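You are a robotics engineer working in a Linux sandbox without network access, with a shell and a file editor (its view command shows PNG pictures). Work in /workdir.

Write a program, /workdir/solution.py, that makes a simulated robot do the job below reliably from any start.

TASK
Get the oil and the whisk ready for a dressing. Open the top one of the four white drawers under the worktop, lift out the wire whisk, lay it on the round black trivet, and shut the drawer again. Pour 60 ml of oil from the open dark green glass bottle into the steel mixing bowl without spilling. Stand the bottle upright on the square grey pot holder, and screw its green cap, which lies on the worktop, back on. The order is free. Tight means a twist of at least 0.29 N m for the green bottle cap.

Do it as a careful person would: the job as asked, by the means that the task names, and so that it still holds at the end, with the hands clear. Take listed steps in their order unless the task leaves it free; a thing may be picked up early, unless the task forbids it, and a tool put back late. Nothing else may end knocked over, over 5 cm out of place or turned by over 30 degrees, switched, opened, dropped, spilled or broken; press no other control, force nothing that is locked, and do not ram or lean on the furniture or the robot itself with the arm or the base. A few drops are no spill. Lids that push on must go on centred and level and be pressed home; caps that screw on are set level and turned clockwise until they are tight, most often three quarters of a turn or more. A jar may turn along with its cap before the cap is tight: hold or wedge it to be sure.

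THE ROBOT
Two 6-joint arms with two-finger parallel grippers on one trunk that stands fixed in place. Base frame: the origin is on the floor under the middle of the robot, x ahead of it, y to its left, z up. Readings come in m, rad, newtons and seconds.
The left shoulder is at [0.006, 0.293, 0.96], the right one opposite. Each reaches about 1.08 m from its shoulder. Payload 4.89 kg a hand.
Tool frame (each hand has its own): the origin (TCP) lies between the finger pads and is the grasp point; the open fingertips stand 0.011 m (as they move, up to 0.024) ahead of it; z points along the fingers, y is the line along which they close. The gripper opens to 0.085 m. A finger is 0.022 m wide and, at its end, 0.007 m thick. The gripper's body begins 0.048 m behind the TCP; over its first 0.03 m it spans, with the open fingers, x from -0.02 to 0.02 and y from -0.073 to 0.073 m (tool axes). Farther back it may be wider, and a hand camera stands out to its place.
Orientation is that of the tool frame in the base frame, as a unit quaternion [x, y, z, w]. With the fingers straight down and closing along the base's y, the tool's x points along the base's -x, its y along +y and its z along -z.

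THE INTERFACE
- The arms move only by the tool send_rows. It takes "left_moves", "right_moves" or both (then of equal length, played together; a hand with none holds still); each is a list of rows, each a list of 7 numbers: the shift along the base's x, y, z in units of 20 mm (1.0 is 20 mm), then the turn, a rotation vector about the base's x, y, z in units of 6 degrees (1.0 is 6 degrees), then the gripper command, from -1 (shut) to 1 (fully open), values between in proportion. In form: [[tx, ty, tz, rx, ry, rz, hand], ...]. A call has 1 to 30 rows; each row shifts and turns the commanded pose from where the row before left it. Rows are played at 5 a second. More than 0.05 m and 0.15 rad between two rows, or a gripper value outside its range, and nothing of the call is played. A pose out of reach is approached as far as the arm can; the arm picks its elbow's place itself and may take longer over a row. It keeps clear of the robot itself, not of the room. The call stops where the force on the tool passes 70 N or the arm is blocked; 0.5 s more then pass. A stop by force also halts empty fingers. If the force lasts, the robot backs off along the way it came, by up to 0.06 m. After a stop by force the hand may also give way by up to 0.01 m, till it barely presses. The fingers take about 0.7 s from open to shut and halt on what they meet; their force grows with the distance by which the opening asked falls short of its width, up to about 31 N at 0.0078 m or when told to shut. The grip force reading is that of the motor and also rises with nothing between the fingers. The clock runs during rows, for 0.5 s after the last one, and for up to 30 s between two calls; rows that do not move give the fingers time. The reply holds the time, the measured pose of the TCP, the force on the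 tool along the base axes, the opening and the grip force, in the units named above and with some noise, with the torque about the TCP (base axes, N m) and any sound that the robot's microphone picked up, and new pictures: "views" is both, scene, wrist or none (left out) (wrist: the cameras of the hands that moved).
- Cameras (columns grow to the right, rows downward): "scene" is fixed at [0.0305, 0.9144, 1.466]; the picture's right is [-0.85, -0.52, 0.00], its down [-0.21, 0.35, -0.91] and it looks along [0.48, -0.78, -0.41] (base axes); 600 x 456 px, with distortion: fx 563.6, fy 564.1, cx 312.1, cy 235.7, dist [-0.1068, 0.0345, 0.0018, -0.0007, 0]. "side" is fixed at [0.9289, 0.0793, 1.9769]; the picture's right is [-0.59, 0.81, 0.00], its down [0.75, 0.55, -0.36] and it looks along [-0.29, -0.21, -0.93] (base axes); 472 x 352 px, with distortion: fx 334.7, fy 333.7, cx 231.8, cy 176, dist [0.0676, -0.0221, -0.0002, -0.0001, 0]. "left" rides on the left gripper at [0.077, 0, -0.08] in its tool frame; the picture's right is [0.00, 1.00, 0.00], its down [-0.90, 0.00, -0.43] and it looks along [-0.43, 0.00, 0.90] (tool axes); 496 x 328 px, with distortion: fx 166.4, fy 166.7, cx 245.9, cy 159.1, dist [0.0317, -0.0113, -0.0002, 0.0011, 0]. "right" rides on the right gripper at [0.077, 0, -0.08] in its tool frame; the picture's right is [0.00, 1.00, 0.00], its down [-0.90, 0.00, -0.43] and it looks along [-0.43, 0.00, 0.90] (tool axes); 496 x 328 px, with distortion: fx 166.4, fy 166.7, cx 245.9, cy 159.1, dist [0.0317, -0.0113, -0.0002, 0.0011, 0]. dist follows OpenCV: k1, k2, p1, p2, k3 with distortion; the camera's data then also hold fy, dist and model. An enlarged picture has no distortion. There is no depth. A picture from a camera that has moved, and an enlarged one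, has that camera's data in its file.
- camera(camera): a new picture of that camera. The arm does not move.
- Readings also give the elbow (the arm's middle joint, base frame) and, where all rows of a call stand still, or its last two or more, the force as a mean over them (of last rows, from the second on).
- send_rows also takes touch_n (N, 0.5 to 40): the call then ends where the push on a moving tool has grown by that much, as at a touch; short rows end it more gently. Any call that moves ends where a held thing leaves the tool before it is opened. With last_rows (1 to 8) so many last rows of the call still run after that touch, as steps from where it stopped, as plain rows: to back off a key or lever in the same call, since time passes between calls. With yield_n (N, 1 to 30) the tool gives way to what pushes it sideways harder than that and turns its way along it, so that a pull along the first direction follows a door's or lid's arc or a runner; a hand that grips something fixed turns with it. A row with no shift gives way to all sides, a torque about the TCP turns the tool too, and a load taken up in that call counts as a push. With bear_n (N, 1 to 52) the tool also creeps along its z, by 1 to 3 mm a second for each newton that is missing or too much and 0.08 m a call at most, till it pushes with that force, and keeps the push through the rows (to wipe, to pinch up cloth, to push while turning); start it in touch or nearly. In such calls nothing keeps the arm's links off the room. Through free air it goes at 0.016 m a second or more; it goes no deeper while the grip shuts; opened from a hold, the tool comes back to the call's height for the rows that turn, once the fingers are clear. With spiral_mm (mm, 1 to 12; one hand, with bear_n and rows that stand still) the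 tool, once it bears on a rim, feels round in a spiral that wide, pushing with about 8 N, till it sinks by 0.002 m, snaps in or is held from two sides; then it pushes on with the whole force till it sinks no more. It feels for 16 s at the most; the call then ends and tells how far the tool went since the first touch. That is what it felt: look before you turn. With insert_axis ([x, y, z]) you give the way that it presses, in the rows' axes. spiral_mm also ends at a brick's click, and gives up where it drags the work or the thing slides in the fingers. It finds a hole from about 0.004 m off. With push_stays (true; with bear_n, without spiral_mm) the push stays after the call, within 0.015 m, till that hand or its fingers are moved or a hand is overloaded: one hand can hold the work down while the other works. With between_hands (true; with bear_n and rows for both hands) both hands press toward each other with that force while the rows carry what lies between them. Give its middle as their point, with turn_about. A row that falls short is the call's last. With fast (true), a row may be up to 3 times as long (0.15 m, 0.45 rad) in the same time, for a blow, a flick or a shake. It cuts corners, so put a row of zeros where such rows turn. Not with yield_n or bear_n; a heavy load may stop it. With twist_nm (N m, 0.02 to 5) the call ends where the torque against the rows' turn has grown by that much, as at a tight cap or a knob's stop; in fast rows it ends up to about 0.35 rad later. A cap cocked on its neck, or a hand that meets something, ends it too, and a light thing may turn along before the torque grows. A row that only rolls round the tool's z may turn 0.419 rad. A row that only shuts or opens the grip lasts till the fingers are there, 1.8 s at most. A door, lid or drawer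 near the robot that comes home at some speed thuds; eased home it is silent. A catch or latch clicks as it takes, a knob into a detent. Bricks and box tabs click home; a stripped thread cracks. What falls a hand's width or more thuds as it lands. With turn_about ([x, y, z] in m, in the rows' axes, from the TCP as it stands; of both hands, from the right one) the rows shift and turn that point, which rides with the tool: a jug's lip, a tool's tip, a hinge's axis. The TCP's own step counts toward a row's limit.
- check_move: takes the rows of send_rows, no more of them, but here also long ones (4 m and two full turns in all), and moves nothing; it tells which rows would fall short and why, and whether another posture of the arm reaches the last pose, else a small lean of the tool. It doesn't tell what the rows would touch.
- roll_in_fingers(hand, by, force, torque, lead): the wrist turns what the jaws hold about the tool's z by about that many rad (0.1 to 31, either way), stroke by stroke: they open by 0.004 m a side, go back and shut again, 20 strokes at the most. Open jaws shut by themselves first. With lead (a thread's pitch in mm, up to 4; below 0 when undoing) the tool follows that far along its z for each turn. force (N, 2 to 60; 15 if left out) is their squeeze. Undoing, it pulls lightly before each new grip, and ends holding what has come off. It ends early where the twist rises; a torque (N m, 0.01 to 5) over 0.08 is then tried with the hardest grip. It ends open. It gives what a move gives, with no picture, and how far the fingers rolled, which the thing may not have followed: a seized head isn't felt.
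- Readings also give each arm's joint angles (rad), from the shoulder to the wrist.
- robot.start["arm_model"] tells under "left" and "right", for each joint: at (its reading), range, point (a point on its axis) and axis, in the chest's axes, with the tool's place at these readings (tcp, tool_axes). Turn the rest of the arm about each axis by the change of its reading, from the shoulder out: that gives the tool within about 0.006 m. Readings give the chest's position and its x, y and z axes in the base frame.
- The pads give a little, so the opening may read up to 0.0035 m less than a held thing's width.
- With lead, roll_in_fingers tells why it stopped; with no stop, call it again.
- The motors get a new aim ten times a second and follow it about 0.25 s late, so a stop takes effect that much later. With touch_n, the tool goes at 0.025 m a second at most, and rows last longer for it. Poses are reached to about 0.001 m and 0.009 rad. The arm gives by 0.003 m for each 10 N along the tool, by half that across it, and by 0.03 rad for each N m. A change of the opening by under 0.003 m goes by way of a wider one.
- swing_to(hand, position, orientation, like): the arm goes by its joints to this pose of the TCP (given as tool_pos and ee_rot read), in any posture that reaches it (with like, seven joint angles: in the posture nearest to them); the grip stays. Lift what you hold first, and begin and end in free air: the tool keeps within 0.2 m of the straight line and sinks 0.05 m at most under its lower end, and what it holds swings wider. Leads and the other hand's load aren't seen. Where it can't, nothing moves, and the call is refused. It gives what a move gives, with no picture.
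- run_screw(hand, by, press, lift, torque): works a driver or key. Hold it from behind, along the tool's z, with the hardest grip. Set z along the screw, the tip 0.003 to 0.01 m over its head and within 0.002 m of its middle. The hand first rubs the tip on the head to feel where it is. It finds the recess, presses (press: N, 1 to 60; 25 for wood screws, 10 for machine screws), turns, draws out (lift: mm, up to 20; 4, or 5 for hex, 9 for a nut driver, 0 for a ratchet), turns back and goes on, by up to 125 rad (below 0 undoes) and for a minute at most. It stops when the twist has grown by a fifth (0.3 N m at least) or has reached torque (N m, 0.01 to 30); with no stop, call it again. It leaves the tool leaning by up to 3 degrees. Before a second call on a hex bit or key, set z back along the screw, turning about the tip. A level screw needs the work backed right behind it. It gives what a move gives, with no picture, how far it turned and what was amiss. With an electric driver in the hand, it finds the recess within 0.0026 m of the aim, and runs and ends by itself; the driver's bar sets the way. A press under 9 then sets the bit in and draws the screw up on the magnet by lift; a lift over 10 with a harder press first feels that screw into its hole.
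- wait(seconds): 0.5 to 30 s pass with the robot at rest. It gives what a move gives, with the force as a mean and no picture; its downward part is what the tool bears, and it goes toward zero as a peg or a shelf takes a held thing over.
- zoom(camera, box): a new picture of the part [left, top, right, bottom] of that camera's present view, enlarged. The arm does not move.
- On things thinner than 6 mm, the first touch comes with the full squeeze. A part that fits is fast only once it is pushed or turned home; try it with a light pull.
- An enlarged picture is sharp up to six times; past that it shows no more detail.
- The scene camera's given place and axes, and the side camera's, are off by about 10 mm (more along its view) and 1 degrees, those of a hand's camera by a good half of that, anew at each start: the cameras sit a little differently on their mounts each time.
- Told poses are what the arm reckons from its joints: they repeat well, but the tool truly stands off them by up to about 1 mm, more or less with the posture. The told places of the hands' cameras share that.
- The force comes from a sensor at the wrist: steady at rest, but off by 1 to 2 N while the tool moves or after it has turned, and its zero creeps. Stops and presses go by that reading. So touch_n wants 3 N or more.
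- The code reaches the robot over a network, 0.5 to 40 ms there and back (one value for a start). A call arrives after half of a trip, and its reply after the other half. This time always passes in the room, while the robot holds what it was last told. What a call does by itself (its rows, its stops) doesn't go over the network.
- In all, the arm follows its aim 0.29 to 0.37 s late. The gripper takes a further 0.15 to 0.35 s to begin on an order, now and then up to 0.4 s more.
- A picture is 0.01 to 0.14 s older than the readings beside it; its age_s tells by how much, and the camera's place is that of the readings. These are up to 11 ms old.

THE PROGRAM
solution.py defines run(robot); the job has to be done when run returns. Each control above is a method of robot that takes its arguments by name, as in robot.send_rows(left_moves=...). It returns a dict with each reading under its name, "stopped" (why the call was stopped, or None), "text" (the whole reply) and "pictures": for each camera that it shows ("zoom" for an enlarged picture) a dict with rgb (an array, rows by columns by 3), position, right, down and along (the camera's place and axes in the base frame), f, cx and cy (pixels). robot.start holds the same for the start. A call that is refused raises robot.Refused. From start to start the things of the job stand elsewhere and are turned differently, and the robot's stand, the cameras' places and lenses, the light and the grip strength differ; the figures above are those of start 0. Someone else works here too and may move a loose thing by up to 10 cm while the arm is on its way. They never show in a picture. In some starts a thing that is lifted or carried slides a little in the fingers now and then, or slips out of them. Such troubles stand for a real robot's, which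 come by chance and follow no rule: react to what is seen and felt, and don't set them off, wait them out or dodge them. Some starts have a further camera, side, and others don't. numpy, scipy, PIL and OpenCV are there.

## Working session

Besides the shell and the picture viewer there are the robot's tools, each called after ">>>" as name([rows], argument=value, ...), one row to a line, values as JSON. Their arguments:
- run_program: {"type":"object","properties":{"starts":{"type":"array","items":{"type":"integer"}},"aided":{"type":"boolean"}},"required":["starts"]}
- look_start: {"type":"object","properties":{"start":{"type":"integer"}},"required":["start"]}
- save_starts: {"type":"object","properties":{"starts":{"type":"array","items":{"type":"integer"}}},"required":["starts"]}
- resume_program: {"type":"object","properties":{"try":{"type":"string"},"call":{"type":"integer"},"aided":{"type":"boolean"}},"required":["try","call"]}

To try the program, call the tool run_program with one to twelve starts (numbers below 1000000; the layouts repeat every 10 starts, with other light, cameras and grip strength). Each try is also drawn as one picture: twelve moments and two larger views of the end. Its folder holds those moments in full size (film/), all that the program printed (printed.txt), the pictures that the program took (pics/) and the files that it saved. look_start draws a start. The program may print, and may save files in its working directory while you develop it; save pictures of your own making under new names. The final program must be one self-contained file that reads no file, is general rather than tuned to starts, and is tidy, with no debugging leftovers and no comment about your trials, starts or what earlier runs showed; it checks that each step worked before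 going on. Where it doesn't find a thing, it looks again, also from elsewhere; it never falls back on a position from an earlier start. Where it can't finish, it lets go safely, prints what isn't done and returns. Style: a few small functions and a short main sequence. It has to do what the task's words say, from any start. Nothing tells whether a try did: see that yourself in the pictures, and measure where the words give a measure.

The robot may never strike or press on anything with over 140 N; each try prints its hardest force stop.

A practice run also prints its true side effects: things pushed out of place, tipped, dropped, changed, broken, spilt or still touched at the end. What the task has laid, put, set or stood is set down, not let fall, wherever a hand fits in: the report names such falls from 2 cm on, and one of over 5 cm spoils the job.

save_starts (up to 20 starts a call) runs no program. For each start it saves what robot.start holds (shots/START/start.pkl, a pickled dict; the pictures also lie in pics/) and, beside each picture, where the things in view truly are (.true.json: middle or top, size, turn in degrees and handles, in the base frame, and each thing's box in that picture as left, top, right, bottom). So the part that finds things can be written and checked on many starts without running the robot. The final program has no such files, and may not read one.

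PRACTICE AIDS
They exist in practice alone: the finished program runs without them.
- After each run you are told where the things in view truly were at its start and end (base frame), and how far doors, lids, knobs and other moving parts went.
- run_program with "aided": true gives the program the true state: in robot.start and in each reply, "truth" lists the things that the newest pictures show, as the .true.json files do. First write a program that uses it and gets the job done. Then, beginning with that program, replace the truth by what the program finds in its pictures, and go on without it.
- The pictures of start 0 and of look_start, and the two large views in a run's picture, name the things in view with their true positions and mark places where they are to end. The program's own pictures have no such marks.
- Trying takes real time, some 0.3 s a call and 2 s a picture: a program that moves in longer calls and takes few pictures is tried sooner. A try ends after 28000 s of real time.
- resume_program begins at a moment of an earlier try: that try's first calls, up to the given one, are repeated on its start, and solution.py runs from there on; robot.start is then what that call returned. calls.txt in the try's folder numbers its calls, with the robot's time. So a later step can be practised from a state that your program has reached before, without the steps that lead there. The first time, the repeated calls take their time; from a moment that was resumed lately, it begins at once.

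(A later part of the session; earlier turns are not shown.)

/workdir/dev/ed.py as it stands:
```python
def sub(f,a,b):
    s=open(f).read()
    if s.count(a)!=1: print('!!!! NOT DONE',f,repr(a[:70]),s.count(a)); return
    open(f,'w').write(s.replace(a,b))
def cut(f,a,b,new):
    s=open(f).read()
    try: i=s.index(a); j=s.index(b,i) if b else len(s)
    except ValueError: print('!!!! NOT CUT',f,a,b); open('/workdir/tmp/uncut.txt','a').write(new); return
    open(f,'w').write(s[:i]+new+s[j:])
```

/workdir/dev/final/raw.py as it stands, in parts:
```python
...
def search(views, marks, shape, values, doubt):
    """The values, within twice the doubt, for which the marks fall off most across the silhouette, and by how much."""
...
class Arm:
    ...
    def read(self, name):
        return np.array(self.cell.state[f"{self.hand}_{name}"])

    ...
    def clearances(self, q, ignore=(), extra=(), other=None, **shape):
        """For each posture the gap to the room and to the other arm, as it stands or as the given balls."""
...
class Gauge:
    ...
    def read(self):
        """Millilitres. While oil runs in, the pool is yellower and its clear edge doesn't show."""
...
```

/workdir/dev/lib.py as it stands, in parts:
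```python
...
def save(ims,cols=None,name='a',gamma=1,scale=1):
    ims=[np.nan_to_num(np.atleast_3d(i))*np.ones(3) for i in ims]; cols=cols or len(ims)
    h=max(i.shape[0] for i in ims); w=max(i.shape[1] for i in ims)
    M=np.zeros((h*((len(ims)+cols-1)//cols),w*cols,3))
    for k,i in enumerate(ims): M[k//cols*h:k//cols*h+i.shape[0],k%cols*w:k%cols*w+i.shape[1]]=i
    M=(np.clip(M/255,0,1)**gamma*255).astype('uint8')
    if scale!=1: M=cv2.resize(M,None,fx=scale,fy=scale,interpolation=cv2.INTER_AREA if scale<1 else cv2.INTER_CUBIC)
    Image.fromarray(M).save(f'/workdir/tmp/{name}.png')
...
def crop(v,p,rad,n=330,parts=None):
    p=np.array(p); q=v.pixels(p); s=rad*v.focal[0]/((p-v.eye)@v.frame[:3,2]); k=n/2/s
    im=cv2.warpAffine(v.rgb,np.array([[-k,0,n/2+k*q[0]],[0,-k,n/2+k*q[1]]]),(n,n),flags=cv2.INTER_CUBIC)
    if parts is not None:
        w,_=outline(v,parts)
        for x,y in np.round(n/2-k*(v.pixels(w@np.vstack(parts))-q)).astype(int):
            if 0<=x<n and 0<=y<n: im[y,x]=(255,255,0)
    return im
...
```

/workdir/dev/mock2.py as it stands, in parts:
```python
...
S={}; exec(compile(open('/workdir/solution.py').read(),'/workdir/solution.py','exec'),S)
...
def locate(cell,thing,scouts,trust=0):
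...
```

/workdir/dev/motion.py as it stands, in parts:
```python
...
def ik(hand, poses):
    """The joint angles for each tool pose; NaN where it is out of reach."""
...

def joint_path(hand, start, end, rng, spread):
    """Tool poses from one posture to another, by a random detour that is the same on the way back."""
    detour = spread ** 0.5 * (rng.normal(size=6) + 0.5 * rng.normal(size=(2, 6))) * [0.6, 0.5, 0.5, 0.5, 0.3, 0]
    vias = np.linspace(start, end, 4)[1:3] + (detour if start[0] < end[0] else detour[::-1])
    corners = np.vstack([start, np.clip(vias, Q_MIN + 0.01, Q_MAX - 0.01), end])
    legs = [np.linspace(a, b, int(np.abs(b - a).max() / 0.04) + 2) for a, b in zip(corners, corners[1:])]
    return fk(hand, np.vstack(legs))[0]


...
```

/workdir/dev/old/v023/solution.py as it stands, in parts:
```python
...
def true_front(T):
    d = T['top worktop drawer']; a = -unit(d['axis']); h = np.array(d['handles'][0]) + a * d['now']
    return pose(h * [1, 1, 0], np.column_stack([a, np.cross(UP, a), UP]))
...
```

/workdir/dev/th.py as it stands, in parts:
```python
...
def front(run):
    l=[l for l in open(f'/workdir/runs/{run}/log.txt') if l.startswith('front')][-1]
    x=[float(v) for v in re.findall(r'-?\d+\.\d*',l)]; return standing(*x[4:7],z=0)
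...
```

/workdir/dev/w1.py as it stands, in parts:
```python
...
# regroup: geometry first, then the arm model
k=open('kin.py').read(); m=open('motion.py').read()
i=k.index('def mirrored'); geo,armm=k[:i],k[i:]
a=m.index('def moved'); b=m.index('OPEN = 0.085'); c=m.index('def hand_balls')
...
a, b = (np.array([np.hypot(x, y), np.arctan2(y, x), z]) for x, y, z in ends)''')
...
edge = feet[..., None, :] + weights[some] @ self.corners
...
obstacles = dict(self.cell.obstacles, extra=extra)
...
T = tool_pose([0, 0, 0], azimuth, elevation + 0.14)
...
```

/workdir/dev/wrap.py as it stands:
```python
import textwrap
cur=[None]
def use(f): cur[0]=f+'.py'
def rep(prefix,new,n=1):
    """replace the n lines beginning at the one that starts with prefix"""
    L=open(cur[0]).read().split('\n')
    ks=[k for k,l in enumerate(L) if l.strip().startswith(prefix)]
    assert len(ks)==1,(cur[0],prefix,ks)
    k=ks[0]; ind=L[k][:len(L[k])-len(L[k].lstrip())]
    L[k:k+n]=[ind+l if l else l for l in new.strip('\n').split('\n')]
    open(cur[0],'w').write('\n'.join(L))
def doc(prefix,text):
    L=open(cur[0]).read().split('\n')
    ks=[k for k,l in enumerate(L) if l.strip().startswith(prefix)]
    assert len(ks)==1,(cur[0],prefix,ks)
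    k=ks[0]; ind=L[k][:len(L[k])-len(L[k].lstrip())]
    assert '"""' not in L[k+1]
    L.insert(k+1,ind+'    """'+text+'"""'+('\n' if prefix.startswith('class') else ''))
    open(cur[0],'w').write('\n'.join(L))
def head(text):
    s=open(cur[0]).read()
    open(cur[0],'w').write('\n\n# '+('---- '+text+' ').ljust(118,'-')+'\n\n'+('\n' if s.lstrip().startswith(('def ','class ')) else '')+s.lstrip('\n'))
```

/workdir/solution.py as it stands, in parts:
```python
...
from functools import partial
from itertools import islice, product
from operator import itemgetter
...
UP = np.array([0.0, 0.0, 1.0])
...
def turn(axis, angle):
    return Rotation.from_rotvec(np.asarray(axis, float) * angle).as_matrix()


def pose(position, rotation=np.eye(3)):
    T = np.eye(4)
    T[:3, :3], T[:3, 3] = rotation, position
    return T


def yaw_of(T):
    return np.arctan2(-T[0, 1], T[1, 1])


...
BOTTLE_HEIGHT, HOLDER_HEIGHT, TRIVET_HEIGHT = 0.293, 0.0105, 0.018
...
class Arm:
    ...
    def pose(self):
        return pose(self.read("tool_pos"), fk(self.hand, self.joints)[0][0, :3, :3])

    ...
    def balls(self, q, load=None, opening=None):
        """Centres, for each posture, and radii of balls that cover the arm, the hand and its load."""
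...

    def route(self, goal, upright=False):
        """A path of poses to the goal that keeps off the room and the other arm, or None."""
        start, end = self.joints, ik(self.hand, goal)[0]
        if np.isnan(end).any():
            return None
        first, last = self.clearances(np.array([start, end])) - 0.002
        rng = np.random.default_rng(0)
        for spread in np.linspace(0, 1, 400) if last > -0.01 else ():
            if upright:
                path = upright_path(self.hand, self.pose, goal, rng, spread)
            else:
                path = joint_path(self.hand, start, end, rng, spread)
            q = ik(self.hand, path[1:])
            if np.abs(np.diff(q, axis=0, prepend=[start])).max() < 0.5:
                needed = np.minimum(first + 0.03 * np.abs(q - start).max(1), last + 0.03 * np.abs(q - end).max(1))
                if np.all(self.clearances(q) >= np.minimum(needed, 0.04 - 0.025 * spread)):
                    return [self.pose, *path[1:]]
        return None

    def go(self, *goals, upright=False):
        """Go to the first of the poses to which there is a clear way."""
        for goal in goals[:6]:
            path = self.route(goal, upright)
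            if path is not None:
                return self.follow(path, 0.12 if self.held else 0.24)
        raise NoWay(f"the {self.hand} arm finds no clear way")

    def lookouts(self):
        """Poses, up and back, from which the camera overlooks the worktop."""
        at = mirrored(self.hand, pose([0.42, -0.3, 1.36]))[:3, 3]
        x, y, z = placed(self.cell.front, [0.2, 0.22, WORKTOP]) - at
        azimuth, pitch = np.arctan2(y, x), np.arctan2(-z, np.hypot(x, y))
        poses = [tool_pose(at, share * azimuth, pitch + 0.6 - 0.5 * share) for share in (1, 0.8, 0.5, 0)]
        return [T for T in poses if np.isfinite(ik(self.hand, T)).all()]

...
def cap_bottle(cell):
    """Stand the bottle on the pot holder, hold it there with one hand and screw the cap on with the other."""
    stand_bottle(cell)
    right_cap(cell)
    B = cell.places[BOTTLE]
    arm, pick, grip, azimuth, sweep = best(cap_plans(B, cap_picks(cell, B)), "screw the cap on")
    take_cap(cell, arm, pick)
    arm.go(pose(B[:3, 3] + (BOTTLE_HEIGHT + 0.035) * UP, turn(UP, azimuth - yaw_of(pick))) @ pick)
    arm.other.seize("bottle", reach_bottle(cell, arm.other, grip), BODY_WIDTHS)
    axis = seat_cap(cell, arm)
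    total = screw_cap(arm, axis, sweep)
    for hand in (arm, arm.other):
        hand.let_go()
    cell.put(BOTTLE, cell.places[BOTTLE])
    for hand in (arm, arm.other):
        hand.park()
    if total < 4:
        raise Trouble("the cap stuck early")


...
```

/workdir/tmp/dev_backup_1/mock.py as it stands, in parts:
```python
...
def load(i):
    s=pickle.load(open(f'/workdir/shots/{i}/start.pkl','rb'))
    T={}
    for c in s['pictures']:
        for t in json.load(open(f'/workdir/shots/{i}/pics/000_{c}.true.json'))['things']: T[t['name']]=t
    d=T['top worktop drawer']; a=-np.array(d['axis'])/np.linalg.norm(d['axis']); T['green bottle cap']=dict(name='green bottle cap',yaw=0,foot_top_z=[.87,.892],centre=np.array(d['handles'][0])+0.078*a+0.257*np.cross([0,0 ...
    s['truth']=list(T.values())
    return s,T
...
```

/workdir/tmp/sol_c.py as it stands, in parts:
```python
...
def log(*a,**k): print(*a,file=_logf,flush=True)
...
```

```bash
cd /workdir/runs; ls 026_start142/film 026_start141/film | tr '\n' ' '; echo; cd ../dev; n=$(grep -n "TROUBLE" ../runs/018_start102/log.txt | head -1 | cut -d: -f1); sed -n "$((n-22)),$((n+1))p" ../runs/018_start102/log.txt | grep -v zoom | cut -c1-230; sed -n 40,110p ../runs/026_start141/calls.txt | awk '{printf "%s:%s%s ", $1,$2,substr($4,1,1)}'
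```

```text
026_start141/film: 00_0s.png 01_21s.png 02_57s.png 03_75s.png 04_96s.png 05_127s.png 06_155s.png 07_198s.png 08_232s.png 09_276s.png 10_345s.png 11_395s.png  026_start142/film: 00_0s.png 01_33s.png 02_71s.png 03_102s.png 04_135s.png 05_177s.png 06_232s.png 07_301s.png 08_380s.png 09_472s.png 10_619s.png 11_737s.png 
#208 280.4 send l 16 [0.4201, 0.3005, 1.3599] [0.0, 1.1, -1.3] [-0.2, -0.06, -0.13] 0.0851 
bottle 2 0.68 0.76 [ 0.7783 -0.1327  1.5278] 0.52
cap 2 0.59 0.69 [0.7496 0.0104 0.0792] 0.5
plan screw the cap on 0.0024 ['right', np.float64(1.3962634015954636), np.float64(2.0943951023931953)]
plan pitch 70 off 2
#213 286.1 send r 17 [0.744, 0.0132, 0.9583] [-0.2, 4.3, 2.0] [-0.49, 0.11, -0.17] 0.0851 
cap 2 0.35 0.65 [0.7495 0.01   0.0958] 0.24
#217 camera right []
cap 2 0.36 0.66 [ 0.7494  0.0102 -0.1372] 0.23
#220 290.4 send r 14 [0.7448, 0.0124, 0.8965] [0.3, 0.1, -0.2] [-0.02, 0.01, -0.01] 0.0552 
#221 292.6 send r 1 [0.7448, 0.0124, 0.8965] [0.5, -0.1, 0.2] [0.02, 0.06, -0.01] 0.0332 
#222 294.3 send r 5 [0.7446, 0.0124, 0.948] [0.6, -0.1, -0.6] [0.0, 0.08, -0.02] 0.0332 
#223 300.3 send r 30 [0.761, -0.0666, 1.2847] [-0.3, 3.1, 0.4] [-0.44, 0.03, -0.1] 0.0 stopped in row 26 (right hand): the held thing left the tool; the commanded pose is now the measured one heard: thud, thud stopped in row 26 (r
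TROUBLE the cap slipped out of the right hand
#224 301.4 send l 2 [0.42, 0.3002, 1.36] [0.3, 1.1, -1.5] [-0.22, -0.04, -0.15] 0.0851 
40:25.4s 41:32.0s 42:33.5s 43:35.1s 44:36.5s 45:40.1s 46:41.8s 47:41.8z 48:41.8z 49:42.6z 50:42.6z 51:46.1s 52:46.1z 53:49.9s 54:56.6s 55:58.5s 56:61.5s 57:63.5s 58:67.1s 59:67.8s 60:68.9s 61:68.9z 62:69.1z 63:69.2z 64:71.0s 65:71.0z 66:74.8s 67:76.6s 68:83.5s 69:85.3s 70:88.4s 71:89.8s 72:92.0s 73:96.2s 74:98.1s 75:99.1s 76:99.1z 77:99.2z 78:99.8z 79:99.8z 80:102.6s 81:102.7z 82:105.9s 83:112.8s 84:114.6s 85:117.6s 86:119.6s 87:123.2s 88:127.5s 89:127.5z 90:131.8s 91:133.2s 92:134.7s 93:138.7s 94:140.3s 95:140.3z 96:144.9s 97:147.5s 98:148.8s 99:155.4s 100:156.6s 101:158.9s 102:160.5s 103:162.0s 104:166.6s 105:168.2s 106:168.3z 107:168.3z 108:168.9z 109:168.9z 110:169.3z 
```

View /workdir/runs/026_start141/film.png

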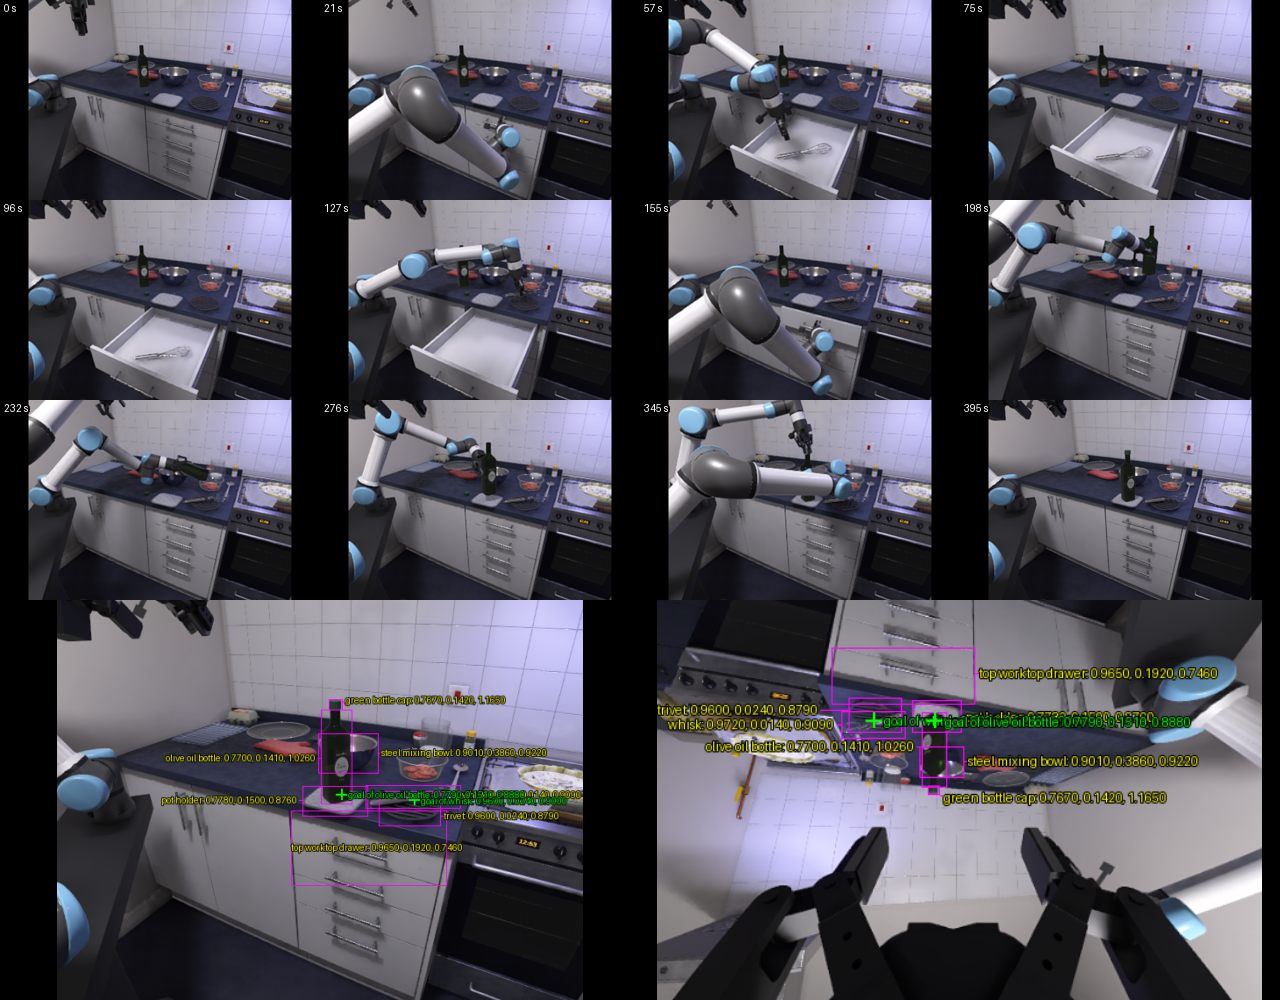

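```bash
cd /workdir/runs; sed -n 195,300p 026_start142/calls.txt | awk '{printf "%s:%s%s ", $1,$2,substr($4,1,1)}'; python3 - <<'EOF'
from PIL import Image
im=Image.open('/workdir/runs/026_start142/film.png').crop((0,200,1280,600)); im.save('/workdir/tmp/a.png')
EOF
```

```text
195:236.0z 196:236.9s 197:236.9z 198:237.8s 199:237.8z 200:238.7s 201:238.7z 202:239.6s 203:239.6z 204:240.5s 205:240.5z 206:241.4s 207:241.4z 208:242.3s 209:242.3z 210:243.4s 211:246.9w 212:246.9z 213:247.0z 214:247.0z 215:252.9s 216:256.8s 217:256.8z 218:257.1z 219:266.6s 220:266.7z 221:266.9z 222:268.4s 223:272.9s 224:274.2s 225:275.9s 226:279.8s 227:279.8z 228:279.9z 229:280.3z 230:280.3z 231:280.5z 232:280.5z 233:285.8s 234:285.8z 235:285.8c 236:289.2s 237:291.4s 238:293.1s 239:296.8s 240:297.9s 241:301.4s 242:303.3s 243:303.3z 244:303.3z 245:303.8z 246:303.8z 247:304.0z 248:304.0z 249:309.0s 250:309.0z 251:309.0z 252:312.5s 253:314.4s 254:316.1s 255:320.6s 256:321.7s 257:324.8s 258:326.5s 259:326.5z 260:326.5z 261:327.1z 262:327.1z 263:327.3z 264:327.4z 265:331.0s 266:331.0z 267:331.0z 268:331.2z 269:331.2z 270:334.8s 271:337.4s 272:337.4z 273:337.4z 274:337.6z 275:337.6z 276:340.4s 277:342.6s 278:342.6z 279:342.6z 280:342.8z 281:342.8z 282:345.2s 283:349.8s 284:349.9z 285:349.9z 286:350.1z 287:350.1z 288:354.3s 289:358.2s 290:358.2z 291:358.2z 292:358.4z 293:358.4z 294:358.6z 295:362.6s 296:364.8s 297:364.8z 298:364.9z 299:364.9z 300:367.5s 
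```

View /workdir/tmp/a.png

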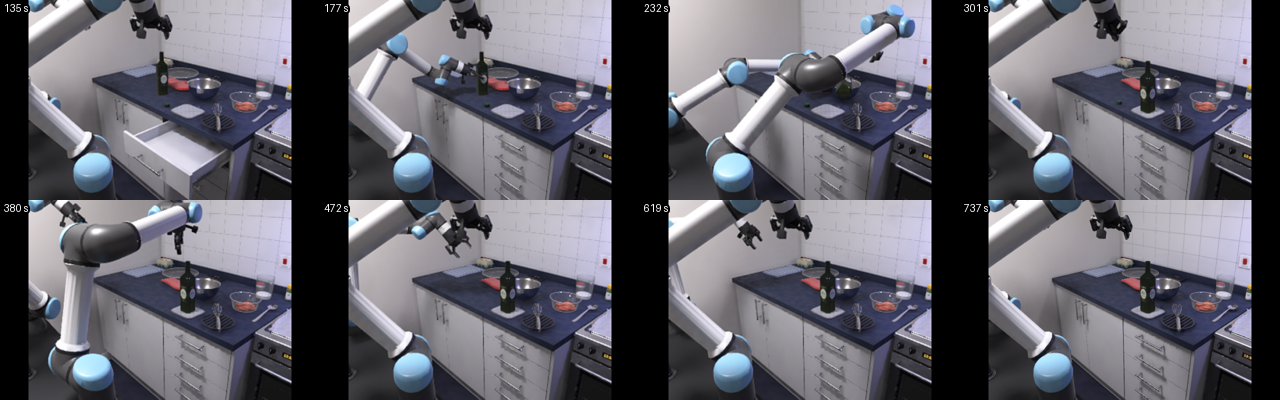

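```bash
cd /workdir/runs; grep -l "left the tool" */log.txt | tr '\n' ' '; echo; grep -h "slipped" */printed.txt | sort | uniq -c; grep -l "cap slipped" */printed.txt | tr '\n' ' '; echo; grep -l "^stroke" */log.txt | wc -l; grep -l "^stroke" */log.txt | grep -c "2/log"
cd ../dev; cat > stubs.py <<'EOF'
fol=S['Arm'].follow
def follow(self,path,speed,**o):
    if self.held=='cap' and speed==0.12:
        st=np.array(S['paced'](path,speed)); P=(np.linalg.inv(F)@st)[:,:3,3]; cl=self.clearances(S['ik'](self.hand,st))
        print('rows',len(st),'min x',P[:,0].min().round(3),'max x',P[:,0].max().round(3),'top',P[:,2].max().round(2),'clear',cl.min().round(3),'rows over floor',(P[:,0]<0.03).sum())
    return fol(self,path,speed,**o)
S['Arm'].follow=follow
EOF
./mocks 0 9 | sed 's/Done.*oil.//'
```

```text
011_start36/log.txt 012_start43/log.txt 012_start47/log.txt 015_start76/log.txt 016_start71/log.txt 016_start82/log.txt 016_start84/log.txt 018_start102/log.txt 018_start103/log.txt 022_start5/log.txt 022_start7/log.txt 
      1 0 the cap slipped out of the left hand
      1 1 the cap slipped out of the left hand
      1 cap_bottle: the cap slipped out of the left hand
      3 cap_bottle: the cap slipped out of the right hand
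      2 move_whisk the whisk slipped out of the right hand
      4 move_whisk: the whisk slipped out of the left hand
      4 move_whisk: the whisk slipped out of the right hand
012_start47/printed.txt 018_start102/printed.txt 022_start5/printed.txt 022_start7/printed.txt 026_start142/printed.txt 
59
6
rows 44 min x 0.073 max x 0.376 top 1.28 clear 0.029 rows over floor 0||1 sim 261 cpu 11|
rows 35 min x -0.062 max x 0.114 top 1.4 clear 0.019 rows over floor 18||0 sim 251 cpu 12|
rows 43 min x 0.076 max x 0.378 top 1.28 clear 0.029 rows over floor 0||3 sim 263 cpu 13|
rows 32 min x 0.075 max x 0.144 top 1.26 clear 0.029 rows over floor 0||2 sim 292 cpu 22|
rows 40 min x 0.078 max x 0.345 top 1.26 clear 0.029 rows over floor 0||4 sim 264 cpu 14|
rows 42 min x 0.075 max x 0.375 top 1.28 clear 0.029 rows over floor 0||5 sim 259 cpu 14|
rows 45 min x 0.073 max x 0.405 top 1.29 clear 0.029 rows over floor 0||6 sim 268 cpu 17|
rows 44 min x 0.07 max x 0.357 top 1.28 clear 0.029 rows over floor 0||7 sim 258 cpu 14|
rows 34 min x -0.048 max x 0.132 top 1.4 clear 0.021 rows over floor 16||8 sim 247 cpu 16|
rows 35 min x 0.078 max x 0.248 top 1.24 clear 0.029 rows over floor 0||9 sim 263 cpu 15|
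```

```bash
cd /workdir/runs; python3 - <<'EOF'
import glob,re,numpy as np
for f in sorted(glob.glob('023_*/log.txt'))+sorted(glob.glob('01[1-8]_*2/log.txt')):
    t=open(f).read(); a=re.search(r'expected \[(.*?)\]',t); b=re.search(r'capfit \S+ \[(.*?)\].* (-?\d+)\n',t); p=re.search(r'plan pitch (\d+)',t)
    if a and b: print(f[:13],p and p[1],((np.array(b[1].split(),float)-np.array(a[1].split(),float))*1000).round(1),b[2])
EOF
n=$(grep -n "cap slipped" 012_start47/log.txt | head -1 | cut -d: -f1); sed -n "$((n-3)),$((n))p" 012_start47/log.txt | cut -c1-140; cat 012_start47/printed.txt
```

```text
023_start120/ 50 [0.3 1.3 1. ] 0
023_start121/ 80 [-0.4 -0.2  0.6] 0
023_start122/ 70 [ 0.3 -0.9  2.2] -4
023_start123/ 80 [-2.  -1.8  3.5] 0
023_start124/ 90 [-0.8 -0.1  0.5] 0
023_start125/ 80 [0.5 0.  0. ] 0
023_start126/ 62 [ 1.3  1.5 -0.2] 0
023_start127/ 70 [-1.  -0.6  1.7] 0
023_start128/ 56 [-1.7 -0.4  1.4] 0
023_start129/ 90 [-0.3 -0.5 -0.1] 0
015_start72/l 70 [-0.3 -0.7  1.4] 0
016_start82/l 70 [0.2 0.3 1.5] 0
016_start92/l 70 [-0.1  0.2  0.7] 0
#201 227.4 send l 1 [0.6632, 0.3334, 0.8975] [-0.2, 0.5, 0.4] [-0.06, -0.03, 0.05] 0.0331 
#202 229.1 send l 5 [0.6627, 0.3333, 0.9474] [-0.5, 0.5, 0.0] [-0.07, -0.06, 0.01] 0.0331 
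#203 231.9 send l 30 [0.8051, 0.3477, 1.0889] [-0.2, 1.1, -0.2] [-0.15, -0.04, -0.05] 0.0 stopped in row 11 (left hand): the held thing left
TROUBLE the cap slipped out of the left hand
cap_bottle: the cap slipped out of the left hand
cap_bottle: the left hand missed the cap
cap_bottle: the left hand missed the cap
cap_bottle: the left hand missed the cap
cap_bottle: no arm can screw the cap on
Not done: cap screwed tight
```

```bash
cd /workdir/dev; mkdir -p old/v026; cp $(for p in $(cat parts.txt) main0 dbg; do echo $p.py; done) old/v026/; cp ../solution.py old/v026/solution.py; grep -n "upright" *.py | grep -v "^w[12]\|^e[0-9]\|^d[0-9]" | cut -c1-150; python3 - <<'EOF'
from wrap import *
from ed import *
use('motion')
rep('def joint_path','''
def joint_path(hand, start, goal, rng, spread):
    """Tool poses from one posture to another, by a random detour that is the same on the way back."""
    start, end = ik(hand, [start, goal])''',2) if 0 else None
open('motion.py','a').write('''

def hoisted(path, rng, spread):
    """The same turns of the tool, but rising first and then crossing over, by a small random detour."""
    first, last = path[0][:3, 3], path[-1][:3, 3]
    bulge = spread ** 0.5 * rng.normal(size=3) * [0.08, 0.08, 0.03]
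    shares = np.linspace(0, 1, len(path))
    places = (first + (last - first) * [s ** 3, s ** 3, s * (2 - s)] + np.sin(np.pi * s) * bulge for s in shares)
    return np.array([pose(place, T[:3, :3]) for place, T in zip(places, path)])
''')
use('arm')
rep('def route','''
def routes(self, goal, upright=False, hoist=False):
    """Paths of poses to the goal that keep off the room and the other arm, the more direct ones first."""
    start, end = self.joints, ik(self.hand, goal)[0]
    if np.isnan(end).any():
        return''',5)
rep('q = ik(self.hand, path[1:])','''
path = hoisted(path, rng, spread) if hoist else path
q = ik(self.hand, path[1:])''')
rep('return [self.pose, *path[1:]]','yield [self.pose, *path[1:]]',2)
rep('path = self.route(goal','for path in self.routes(goal, upright):',2)
rep('def lookouts','''
def hoist(self, goal):
    """Take a small thing up to the goal, by a short way over the worktop if there is one."""
    for path in self.routes(goal, hoist=True):
        inwards = (inv(self.cell.front) @ path)[:, 0, 3]
        if inwards.min() > min(inwards[0], inwards[-1]) - 0.01:
            return self.follow(path, 0.12)
    return self.go(goal)

def lookouts(self):''')
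use('cap'); rep('arm.go(pose(B[:3, 3] + (BOTTLE_HEIGHT + 0.035)','arm.hoist(pose(B[:3, 3] + (BOTTLE_HEIGHT + 0.035) * UP, turn(UP, azimuth - yaw_of(pick))) @ pick)')
EOF
grep -n "\.route(" *.py; ./mk; ./mocks 0 9 | sed 's/Done.*oil.//'; cp old/v026/solution.py ../solution.py
```

```text
arm.py:92:    def route(self, goal, upright=False):
arm.py:100:            if upright:
arm.py:101:                path = upright_path(self.hand, self.pose, goal, rng, spread)
arm.py:111:    def go(self, *goals, upright=False):
arm.py:114:            path = self.route(goal, upright)
arm.py:214:            self.go(self.origin[-1], upright=True)
drawer.py:183:    arm.go(moved(W @ arm.hold, 0.04 * UP), upright=True)
kin.py:95:    """An obstacle: a box in a frame, its upright edges rounded off."""
motion.py:100:def upright_path(hand, start, goal, rng, spread):
oil.py:19:    """A hand that is rolled too far can't come round with the bottle upright."""
oil.py:75:    arm.go(moved(B @ arm.hold, 0.05 * UP), upright=True)
oil.py:144:            arm.go(tipped(0), upright=True)
rows 21 min x 0.064 max x 0.078 top 1.24 clear 0.029 rows over floor 0||1 sim 256 cpu 13|
rows 26 min x 0.061 max x 0.114 top 1.24 clear 0.019 rows over floor 0||0 sim 248 cpu 14|
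rows 20 min x 0.066 max x 0.079 top 1.24 clear 0.029 rows over floor 0||3 sim 258 cpu 13|
rows 34 min x 0.075 max x 0.125 top 1.24 clear 0.029 rows over floor 0||2 sim 293 cpu 23|
rows 19 min x 0.078 max x 0.127 top 1.23 clear 0.029 rows over floor 0||4 sim 260 cpu 14|
rows 22 min x 0.067 max x 0.09 top 1.24 clear 0.029 rows over floor 0||5 sim 254 cpu 14|
rows 22 min x 0.066 max x 0.097 top 1.24 clear 0.029 rows over floor 0||6 sim 263 cpu 16|
rows 21 min x 0.066 max x 0.104 top 1.24 clear 0.029 rows over floor 0||7 sim 252 cpu 13|
rows 22 min x 0.062 max x 0.132 top 1.24 clear 0.021 rows over floor 0||8 sim 244 cpu 12|
rows 18 min x 0.074 max x 0.12 top 1.23 clear 0.029 rows over floor 0||9 sim 259 cpu 13|
```

```bash
cd /workdir/dev; python3 - <<'EOF'
from wrap import *
use('motion')
rep('def hoisted','''
def hoisted(path, bulge):
    """The same turns of the tool, but rising first and then crossing over, with a bulge to the side."""
    first, last, shares = path[0][:3, 3], path[-1][:3, 3], np.linspace(0, 1, len(path))''',5)
use('arm')
rep('path = hoisted(path','''
if hoist:
    inwards, along, up = spread ** 0.5 * rng.normal(size=3) * [0.06, 0.08, 0.03]
    path = hoisted(path, self.cell.front[:3, :3] @ [abs(0.06 + inwards), along, up])''')
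rep('def hoist(self','''
def hoist(self, goal):
    """Take a small thing up to the goal; if possible level, and by a short way that stays over the worktop."""
    path = next(chain(self.routes(goal, upright=True, hoist=True), self.routes(goal, hoist=True)), None)
    return self.follow(path, 0.12) if path else self.go(goal)''',7)
use('kin'); rep('from itertools','from itertools import chain, islice, product')
EOF
cat > stubs.py <<'EOF'
fol=S['Arm'].follow
def follow(self,path,speed,**o):
    if self.held=='cap' and speed==0.12:
        st=np.array(S['paced'](path,speed)); P=(np.linalg.inv(F)@st)[:,:3,3]; q=S['ik'](self.hand,st); cl=self.clearances(q)
        tilt=np.degrees(np.arccos(np.clip((st@np.linalg.inv(self.hold))[:,2,2],-1,1))).max()
        print('rows',len(st),'x',P[:,0].min().round(2),P[:,0].max().round(2),'clear',cl.min().round(3),'tilt',round(tilt),'dq',np.abs(np.diff(q,axis=0)).max().round(2),'cpu',round(time.time()-S['t0'],1))
    return fol(self,path,speed,**o)
S['Arm'].follow=follow
ho=S['Arm'].hoist
def hoist(s,g): S['t0']=time.time(); return ho(s,g)
S['Arm'].hoist=hoist
EOF
./mk; ./mocks 0 9 | sed 's/Done.*oil.//'; ./mocks 1000 1019 | sed 's/Done.*oil.//'; cp old/v026/solution.py ../solution.py; sed -n '/def routes/,/def lookouts/p' arm.py
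```

```text
rows 20 x 0.07 0.14 clear 0.029 tilt 0 dq 0.12 cpu 0.1||1 sim 256 cpu 12|
rows 35 x -0.06 0.11 clear 0.019 tilt 19 dq 0.09 cpu 3.1||0 sim 251 cpu 16|
rows 20 x 0.08 0.15 clear 0.029 tilt 0 dq 0.1 cpu 0.1||3 sim 258 cpu 13|
rows 32 x 0.08 0.13 clear 0.029 tilt 0 dq 0.1 cpu 0.4||2 sim 292 cpu 21|
rows 18 x 0.08 0.16 clear 0.029 tilt 0 dq 0.1 cpu 0.1||4 sim 259 cpu 13|
rows 20 x 0.08 0.15 clear 0.029 tilt 0 dq 0.1 cpu 0.1||5 sim 254 cpu 13|
rows 23 x 0.07 0.16 clear 0.029 tilt 0 dq 0.12 cpu 0.4||6 sim 263 cpu 15|
rows 21 x 0.07 0.14 clear 0.029 tilt 0 dq 0.08 cpu 0.0||7 sim 252 cpu 12|
rows 19 x 0.08 0.14 clear 0.029 tilt 0 dq 0.07 cpu 0.1||9 sim 259 cpu 12|
rows 22 x 0.07 0.13 clear 0.02 tilt 0 dq 0.11 cpu 1.5||8 sim 244 cpu 13|
rows 24 x 0.07 0.16 clear 0.029 tilt 0 dq 0.11 cpu 0.4||1001 sim 257 cpu 13|
rows 34 x -0.07 0.1 clear 0.012 tilt 19 dq 0.09 cpu 3.0||1000 sim 281 cpu 15|
rows 34 x 0.09 0.16 clear 0.029 tilt 0 dq 0.09 cpu 0.2||1003 sim 260 cpu 14|
rows 29 x 0.08 0.15 clear 0.029 tilt 0 dq 0.11 cpu 0.1||1002 sim 286 cpu 19|
rows 19 x 0.08 0.16 clear 0.029 tilt 0 dq 0.09 cpu 0.1||1004 sim 254 cpu 11|
rows 20 x 0.08 0.13 clear 0.029 tilt 0 dq 0.12 cpu 0.2||1005 sim 258 cpu 13|
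rows 20 x 0.07 0.15 clear 0.029 tilt 0 dq 0.1 cpu 0.1||1006 sim 249 cpu 11|
rows 23 x 0.07 0.16 clear 0.029 tilt 0 dq 0.11 cpu 0.4||1007 sim 262 cpu 17|
rows 20 x 0.07 0.13 clear 0.029 tilt 0 dq 0.08 cpu 0.0||1008 sim 281 cpu 13|
rows 20 x 0.08 0.14 clear 0.029 tilt 0 dq 0.07 cpu 0.0||1009 sim 264 cpu 13|
rows 35 x -0.06 0.11 clear 0.019 tilt 21 dq 0.06 cpu 3.3||1010 sim 252 cpu 14|
rows 27 x 0.08 0.13 clear 0.029 tilt 0 dq 0.1 cpu 0.4||1011 sim 258 cpu 15|
pour_oil: no arm can pour into the bowl|rows 29 x 0.07 0.13 clear 0.029 tilt 0 dq 0.1 cpu 0.4|Not done: 60 ml of oil in the bowl. The bowl shows about 0 ml of oil.|1012 sim 251 cpu 21|
rows 20 x 0.07 0.13 clear 0.029 tilt 0 dq 0.13 cpu 0.4||1013 sim 256 cpu 13|
rows 20 x 0.08 0.14 clear 0.029 tilt 0 dq 0.1 cpu 0.1||1014 sim 259 cpu 12|
rows 20 x 0.08 0.14 clear 0.029 tilt 0 dq 0.1 cpu 0.1||1015 sim 260 cpu 11|
rows 20 x 0.07 0.13 clear 0.029 tilt 0 dq 0.14 cpu 0.4||1016 sim 254 cpu 12|
rows 22 x 0.07 0.16 clear 0.029 tilt 0 dq 0.14 cpu 0.4||1017 sim 258 cpu 15|
rows 19 x 0.07 0.13 clear 0.029 tilt 0 dq 0.09 cpu 0.0||1018 sim 248 cpu 12|
rows 20 x 0.08 0.15 clear 0.029 tilt 0 dq 0.08 cpu 0.0||1019 sim 262 cpu 14|
    def routes(self, goal, upright=False, hoist=False):
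        """Paths of poses to the goal that keep off the room and the other arm, the more direct ones first."""
        start, end = self.joints, ik(self.hand, goal)[0]
        if np.isnan(end).any():
            return
        first, last = self.clearances(np.array([start, end])) - 0.002
        rng = np.random.default_rng(0)
        for spread in np.linspace(0, 1, 400) if last > -0.01 else ():
            if upright:
                path = upright_path(self.hand, self.pose, goal, rng, spread)
            else:
                path = joint_path(self.hand, start, end, rng, spread)
            if hoist:
                inwards, along, up = spread ** 0.5 * rng.normal(size=3) * [0.06, 0.08, 0.03]
                path = hoisted(path, self.cell.front[:3, :3] @ [abs(0.06 + inwards), along, up])
            q = ik(self.hand, path[1:])
            if np.abs(np.diff(q, axis=0, prepend=[start])).max() < 0.5:
                needed = np.minimum(first + 0.03 * np.abs(q - start).max(1), last + 0.03 * np.abs(q - end).max(1))
                if np.all(self.clearances(q) >= np.minimum(needed, 0.04 - 0.025 * spread)):
                    yield [self.pose, *path[1:]]

    def go(self, *goals, upright=False):
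        """Go to the first of the poses to which there is a clear way."""
        for goal in goals[:6]:
            for path in self.routes(goal, upright):
                return self.follow(path, 0.12 if self.held else 0.24)
        raise NoWay(f"the {self.hand} arm finds no clear way")

    def hoist(self, goal):
        """Take a small thing up to the goal; if possible level, and by a short way that stays over the worktop."""
        path = next(chain(self.routes(goal, upright=True, hoist=True), self.routes(goal, hoist=True)), None)
        return self.follow(path, 0.12) if path else self.go(goal)

    def lookouts(self):
```

```bash
cd /workdir/dev; sed -i 's/\[abs(0.06 + inwards), along, up\]/[max(-0.02, 0.06 + inwards), along, up]/; s/rng.normal(size=3) \* \[0.06, 0.08, 0.03\]/rng.normal(size=3) * [0.08, 0.08, 0.03]/' arm.py; ./mk; ./mocks 0 9 | sed 's/Done.*oil.//'; for k in 1000 1010 1020 1030; do ./mocks $k $k | sed 's/Done.*oil.//'; done; grep "plan layout" ../tmp/m1012/log.txt; cp old/v026/solution.py ../solution.py; python3 - <<'EOF'
import numpy as np, lib
from mock import load
for i in range(10):
    s,T=load(i); F=lib.true_front(T); b=np.array(T['steel mixing bowl']['centre']); print(i,(np.linalg.inv(F)@[*b,1])[:2].round(2), 'from shoulders',[round(float(np.hypot(b[0]-.06,b[1]-y)),2) for y in (.42,-.42)])
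EOF
```

```text
rows 21 x 0.07 0.15 clear 0.029 tilt 0 dq 0.11 cpu 0.0||1 sim 256 cpu 11|
rows 35 x -0.06 0.11 clear 0.019 tilt 19 dq 0.09 cpu 2.7||0 sim 251 cpu 14|
rows 20 x 0.08 0.15 clear 0.029 tilt 0 dq 0.1 cpu 0.1||3 sim 258 cpu 11|
rows 32 x 0.08 0.13 clear 0.029 tilt 0 dq 0.1 cpu 0.4||2 sim 292 cpu 20|
rows 19 x 0.08 0.16 clear 0.029 tilt 0 dq 0.09 cpu 0.1||4 sim 260 cpu 12|
rows 21 x 0.08 0.15 clear 0.029 tilt 0 dq 0.1 cpu 0.1||5 sim 254 cpu 13|
rows 23 x 0.07 0.17 clear 0.029 tilt 0 dq 0.11 cpu 0.5||6 sim 263 cpu 16|
rows 21 x 0.07 0.15 clear 0.029 tilt 0 dq 0.08 cpu 0.0||7 sim 252 cpu 12|
rows 23 x 0.06 0.13 clear 0.021 tilt 0 dq 0.11 cpu 1.5||8 sim 244 cpu 14|
rows 19 x 0.08 0.14 clear 0.029 tilt 0 dq 0.07 cpu 0.1||9 sim 259 cpu 14|
rows 24 x 0.05 0.1 clear 0.012 tilt 0 dq 0.11 cpu 1.4||1000 sim 278 cpu 15|
rows 22 x 0.05 0.11 clear 0.019 tilt 0 dq 0.11 cpu 1.5||1010 sim 249 cpu 13|
rows 20 x 0.07 0.11 clear 0.02 tilt 0 dq 0.12 cpu 1.2||1020 sim 251 cpu 12|
pour_oil: no arm can take the bottle|cap_bottle: no arm can take the bottle|stand_bottle: no arm can take the bottle|Not done: 60 ml of oil in the bowl, cap screwed tight, bottle on the pot holder. The bowl shows about 0 ml of oil.|1030 sim 114 cpu 9|
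plan layout bot[0.17 0.42] cap[0.08 0.26] bow[0.47 0.15] pot[0.1  0.13] tri[ 0.11 -0.16] [ 0.37 -0.03] -159
0 [0.4  0.18] from shoulders [1.24, 1.01]
1 [0.34 0.18] from shoulders [0.84, 1.16]
2 [0.35 0.2 ] from shoulders [1.07, 1.03]
3 [0.45 0.14] from shoulders [0.91, 1.22]
4 [0.41 0.2 ] from shoulders [0.82, 1.24]
5 [0.39 0.17] from shoulders [0.82, 1.17]
6 [0.48 0.17] from shoulders [0.91, 1.26]
7 [0.35 0.2 ] from shoulders [0.84, 1.23]
8 [0.38 0.16] from shoulders [1.12, 0.93]
9 [0.49 0.18] from shoulders [0.86, 1.38]
```

```bash
cd /workdir/dev; grep "plan layout" ../tmp/m1030/log.txt; sed -i 's/\[max(-0.02, 0.06 + inwards), along, up\]/[max(-0.035, 0.06 - 0.08 * spread + inwards), along, up]/' arm.py; python3 - <<'EOF'
from wrap import *
use('arm')
rep('inwards, along, up = ','''
inwards, along, up = rng.normal([0.06 - 0.08 * spread, 0, 0], spread ** 0.5 * np.array([0.08, 0.08, 0.03]))
path = hoisted(path, self.cell.front[:3, :3] @ [max(-0.035, inwards), along, up])''',2)
rep('if hoist:','''
if hoist:
    path = hoisted(path, self.cell.front, rng, spread)''',3)
use('motion')
rep('def hoisted','''
def hoisted(path, F, rng, spread):
    """The same turns of the tool, but rising first and then crossing over, by a detour that shuns the front edge."""
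    inwards, along, up = spread ** 0.5 * rng.normal(size=3) * [0.08, 0.08, 0.03]
    bulge = F[:3, :3] @ [max(-0.035, 0.06 - 0.08 * spread + inwards), along, up]''',2)
EOF
./mk; ./mocks 0 9 | sed 's/Done.*oil.//'; for k in 1000 1010 1020 1040 1018 2010 2012 2018; do ./mocks $k $k | sed 's/Done.*oil.//' & [ $((k%20)) = 10 ] && wait; done; wait; cp old/v026/solution.py ../solution.py
```

```text
plan layout bot[0.15 0.45] cap[0.08 0.26] bow[0.46 0.16] pot[0.1  0.12] tri[ 0.14 -0.18] [ 0.23 -0.07] -26
rows 21 x 0.07 0.15 clear 0.029 tilt 0 dq 0.11 cpu 0.1||1 sim 256 cpu 11|
rows 22 x 0.07 0.11 clear 0.018 tilt 0 dq 0.1 cpu 0.7||0 sim 248 cpu 12|
rows 20 x 0.08 0.15 clear 0.029 tilt 0 dq 0.1 cpu 0.1||3 sim 258 cpu 12|
rows 32 x 0.08 0.13 clear 0.029 tilt 0 dq 0.1 cpu 0.3||2 sim 292 cpu 19|
rows 18 x 0.08 0.16 clear 0.029 tilt 0 dq 0.1 cpu 0.1||4 sim 259 cpu 12|
rows 20 x 0.08 0.15 clear 0.029 tilt 0 dq 0.1 cpu 0.1||5 sim 254 cpu 13|
rows 23 x 0.07 0.16 clear 0.029 tilt 0 dq 0.12 cpu 0.4||6 sim 263 cpu 15|
rows 21 x 0.07 0.15 clear 0.029 tilt 0 dq 0.08 cpu 0.1||7 sim 252 cpu 12|
rows 21 x 0.04 0.13 clear 0.021 tilt 0 dq 0.12 cpu 1.2||8 sim 244 cpu 13|
rows 19 x 0.08 0.14 clear 0.029 tilt 0 dq 0.07 cpu 0.1||9 sim 259 cpu 12|
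rows 20 x 0.04 0.11 clear 0.019 tilt 0 dq 0.12 cpu 1.3||1010 sim 248 cpu 12|
rows 22 x 0.06 0.1 clear 0.011 tilt 0 dq 0.12 cpu 0.9||1000 sim 278 cpu 13|
moved bottle 0.18 0.44|pour_oil: no arm can take the bottle|cap_bottle: no arm can take the bottle|stand_bottle: no arm can take the bottle|Not done: 60 ml of oil in the bowl, cap screwed tight, bottle on the pot holder. The bowl shows about 0 ml of oil.|2010 sim 114 cpu 17|
pour_oil: no arm can take the bottle|cap_bottle: no arm can take the bottle|stand_bottle: no arm can take the bottle|Not done: 60 ml of oil in the bowl, cap screwed tight, bottle on the pot holder. The bowl shows about 0 ml of oil.|1040 sim 114 cpu 20|
rows 19 x 0.04 0.11 clear 0.02 tilt 0 dq 0.09 cpu 0.4||1020 sim 251 cpu 22|
rows 19 x 0.07 0.13 clear 0.029 tilt 0 dq 0.09 cpu 0.0||1018 sim 248 cpu 22|
moved bottle 0.14 0.36|move_whisk: no arm can take the whisk|rows 19 x 0.04 0.14 clear 0.014 tilt 0 dq 0.07 cpu 0.4|Not done: whisk on the trivet. The bowl shows about 60 ml of oil.|2018 sim 243 cpu 15|
moved bottle 0.14 0.32|rows 29 x 0.08 0.15 clear 0.029 tilt 0 dq 0.11 cpu 0.1||2012 sim 285 cpu 19|
```

```bash
cd /workdir/dev; ./mk; cp stubs.py stubs_cap.py; cat > stubs.py <<'EOF'
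def why(arm,poses,ignore=(),**o):
    q=S['ik'](arm.hand,poses)
    if np.isnan(q).any(): return 'ik%d'%np.isnan(q[:,0]).argmax()
    c,r=arm.balls(q,**o); g={n:min((S['distance_to'](b,c)-r).min() for b in bs) for n,bs in arm.cell.obstacles.items() if n not in ignore}
    n=min(g,key=g.get); return (n if g[n]<.003 else 'q6' if q[1,5]>1.5 else 'ok?')
import collections
def tb(cell,arms,grips):
    B=cell.locate(S['BOTTLE']); print('B',B[:3,3].round(2))
    for arm in cell.arms:
        for nm in ('BODY_GRIPS','NECK_GRIPS'):
            print(arm.hand,nm,dict(collections.Counter(why(arm,[S['level_back'](B@g,.075),B@g,S['moved'](B@g,[0,0,.05])],['bottle','pot holder']) for g in S[nm])))
    os._exit(0)
def tw(cell):
    W=S['see_whisk'](cell); gs=S['ranked'](S['whisk_grips'](cell,W)); print('drawn',round(cell.drawn,3),'grips',len(gs),collections.Counter(g[1].hand for g in gs),(np.linalg.inv(F)@W)[:2,3].round(2))
    os._exit(0)
sys.stdout.reconfigure(line_buffering=True)
if i%10==0: S['take_bottle']=tb
else: S['take_whisk']=tw
EOF
python3 mock2.py 2010 & python3 mock2.py 1040 > ../tmp/x; wait; cat ../tmp/x; python3 mock2.py 2018; grep "plan layout" ../tmp/m2018/log.txt ../tmp/m2010/log.txt; cp old/v026/solution.py ../solution.py
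```

```text
moved bottle 0.18 0.44
B [1.09 0.03 0.87]
left BODY_GRIPS {'ik0': 3, 'ik1': 1}
left NECK_GRIPS {'ik0': 96, 'ik1': 12}
right BODY_GRIPS {'ik0': 3, 'ik1': 1}
right NECK_GRIPS {'ik0': 100, 'ik1': 8}
B [1.05 0.01 0.87]
left BODY_GRIPS {'ik0': 3, 'ik2': 1}
left NECK_GRIPS {'ik0': 89, 'ik1': 17, 'ik2': 2}
right BODY_GRIPS {'ik0': 3, 'ik2': 1}
right NECK_GRIPS {'ik0': 91, 'ik1': 16, 'ik2': 1}
moved bottle 0.14 0.36
drawn 0.34 grips 0 Counter() [ 0.04 -0.04]
../tmp/m2018/log.txt:plan layout bot[0.14 0.31] cap[0.08 0.26] bow[0.35 0.14] pot[0.14 0.1 ] tri[ 0.12 -0.11] [ 0.38 -0.04] -90
../tmp/m2010/log.txt:plan layout bot[0.09 0.41] cap[0.08 0.26] bow[0.48 0.16] pot[0.13 0.13] tri[ 0.11 -0.17] [0.21 0.03] 84
```

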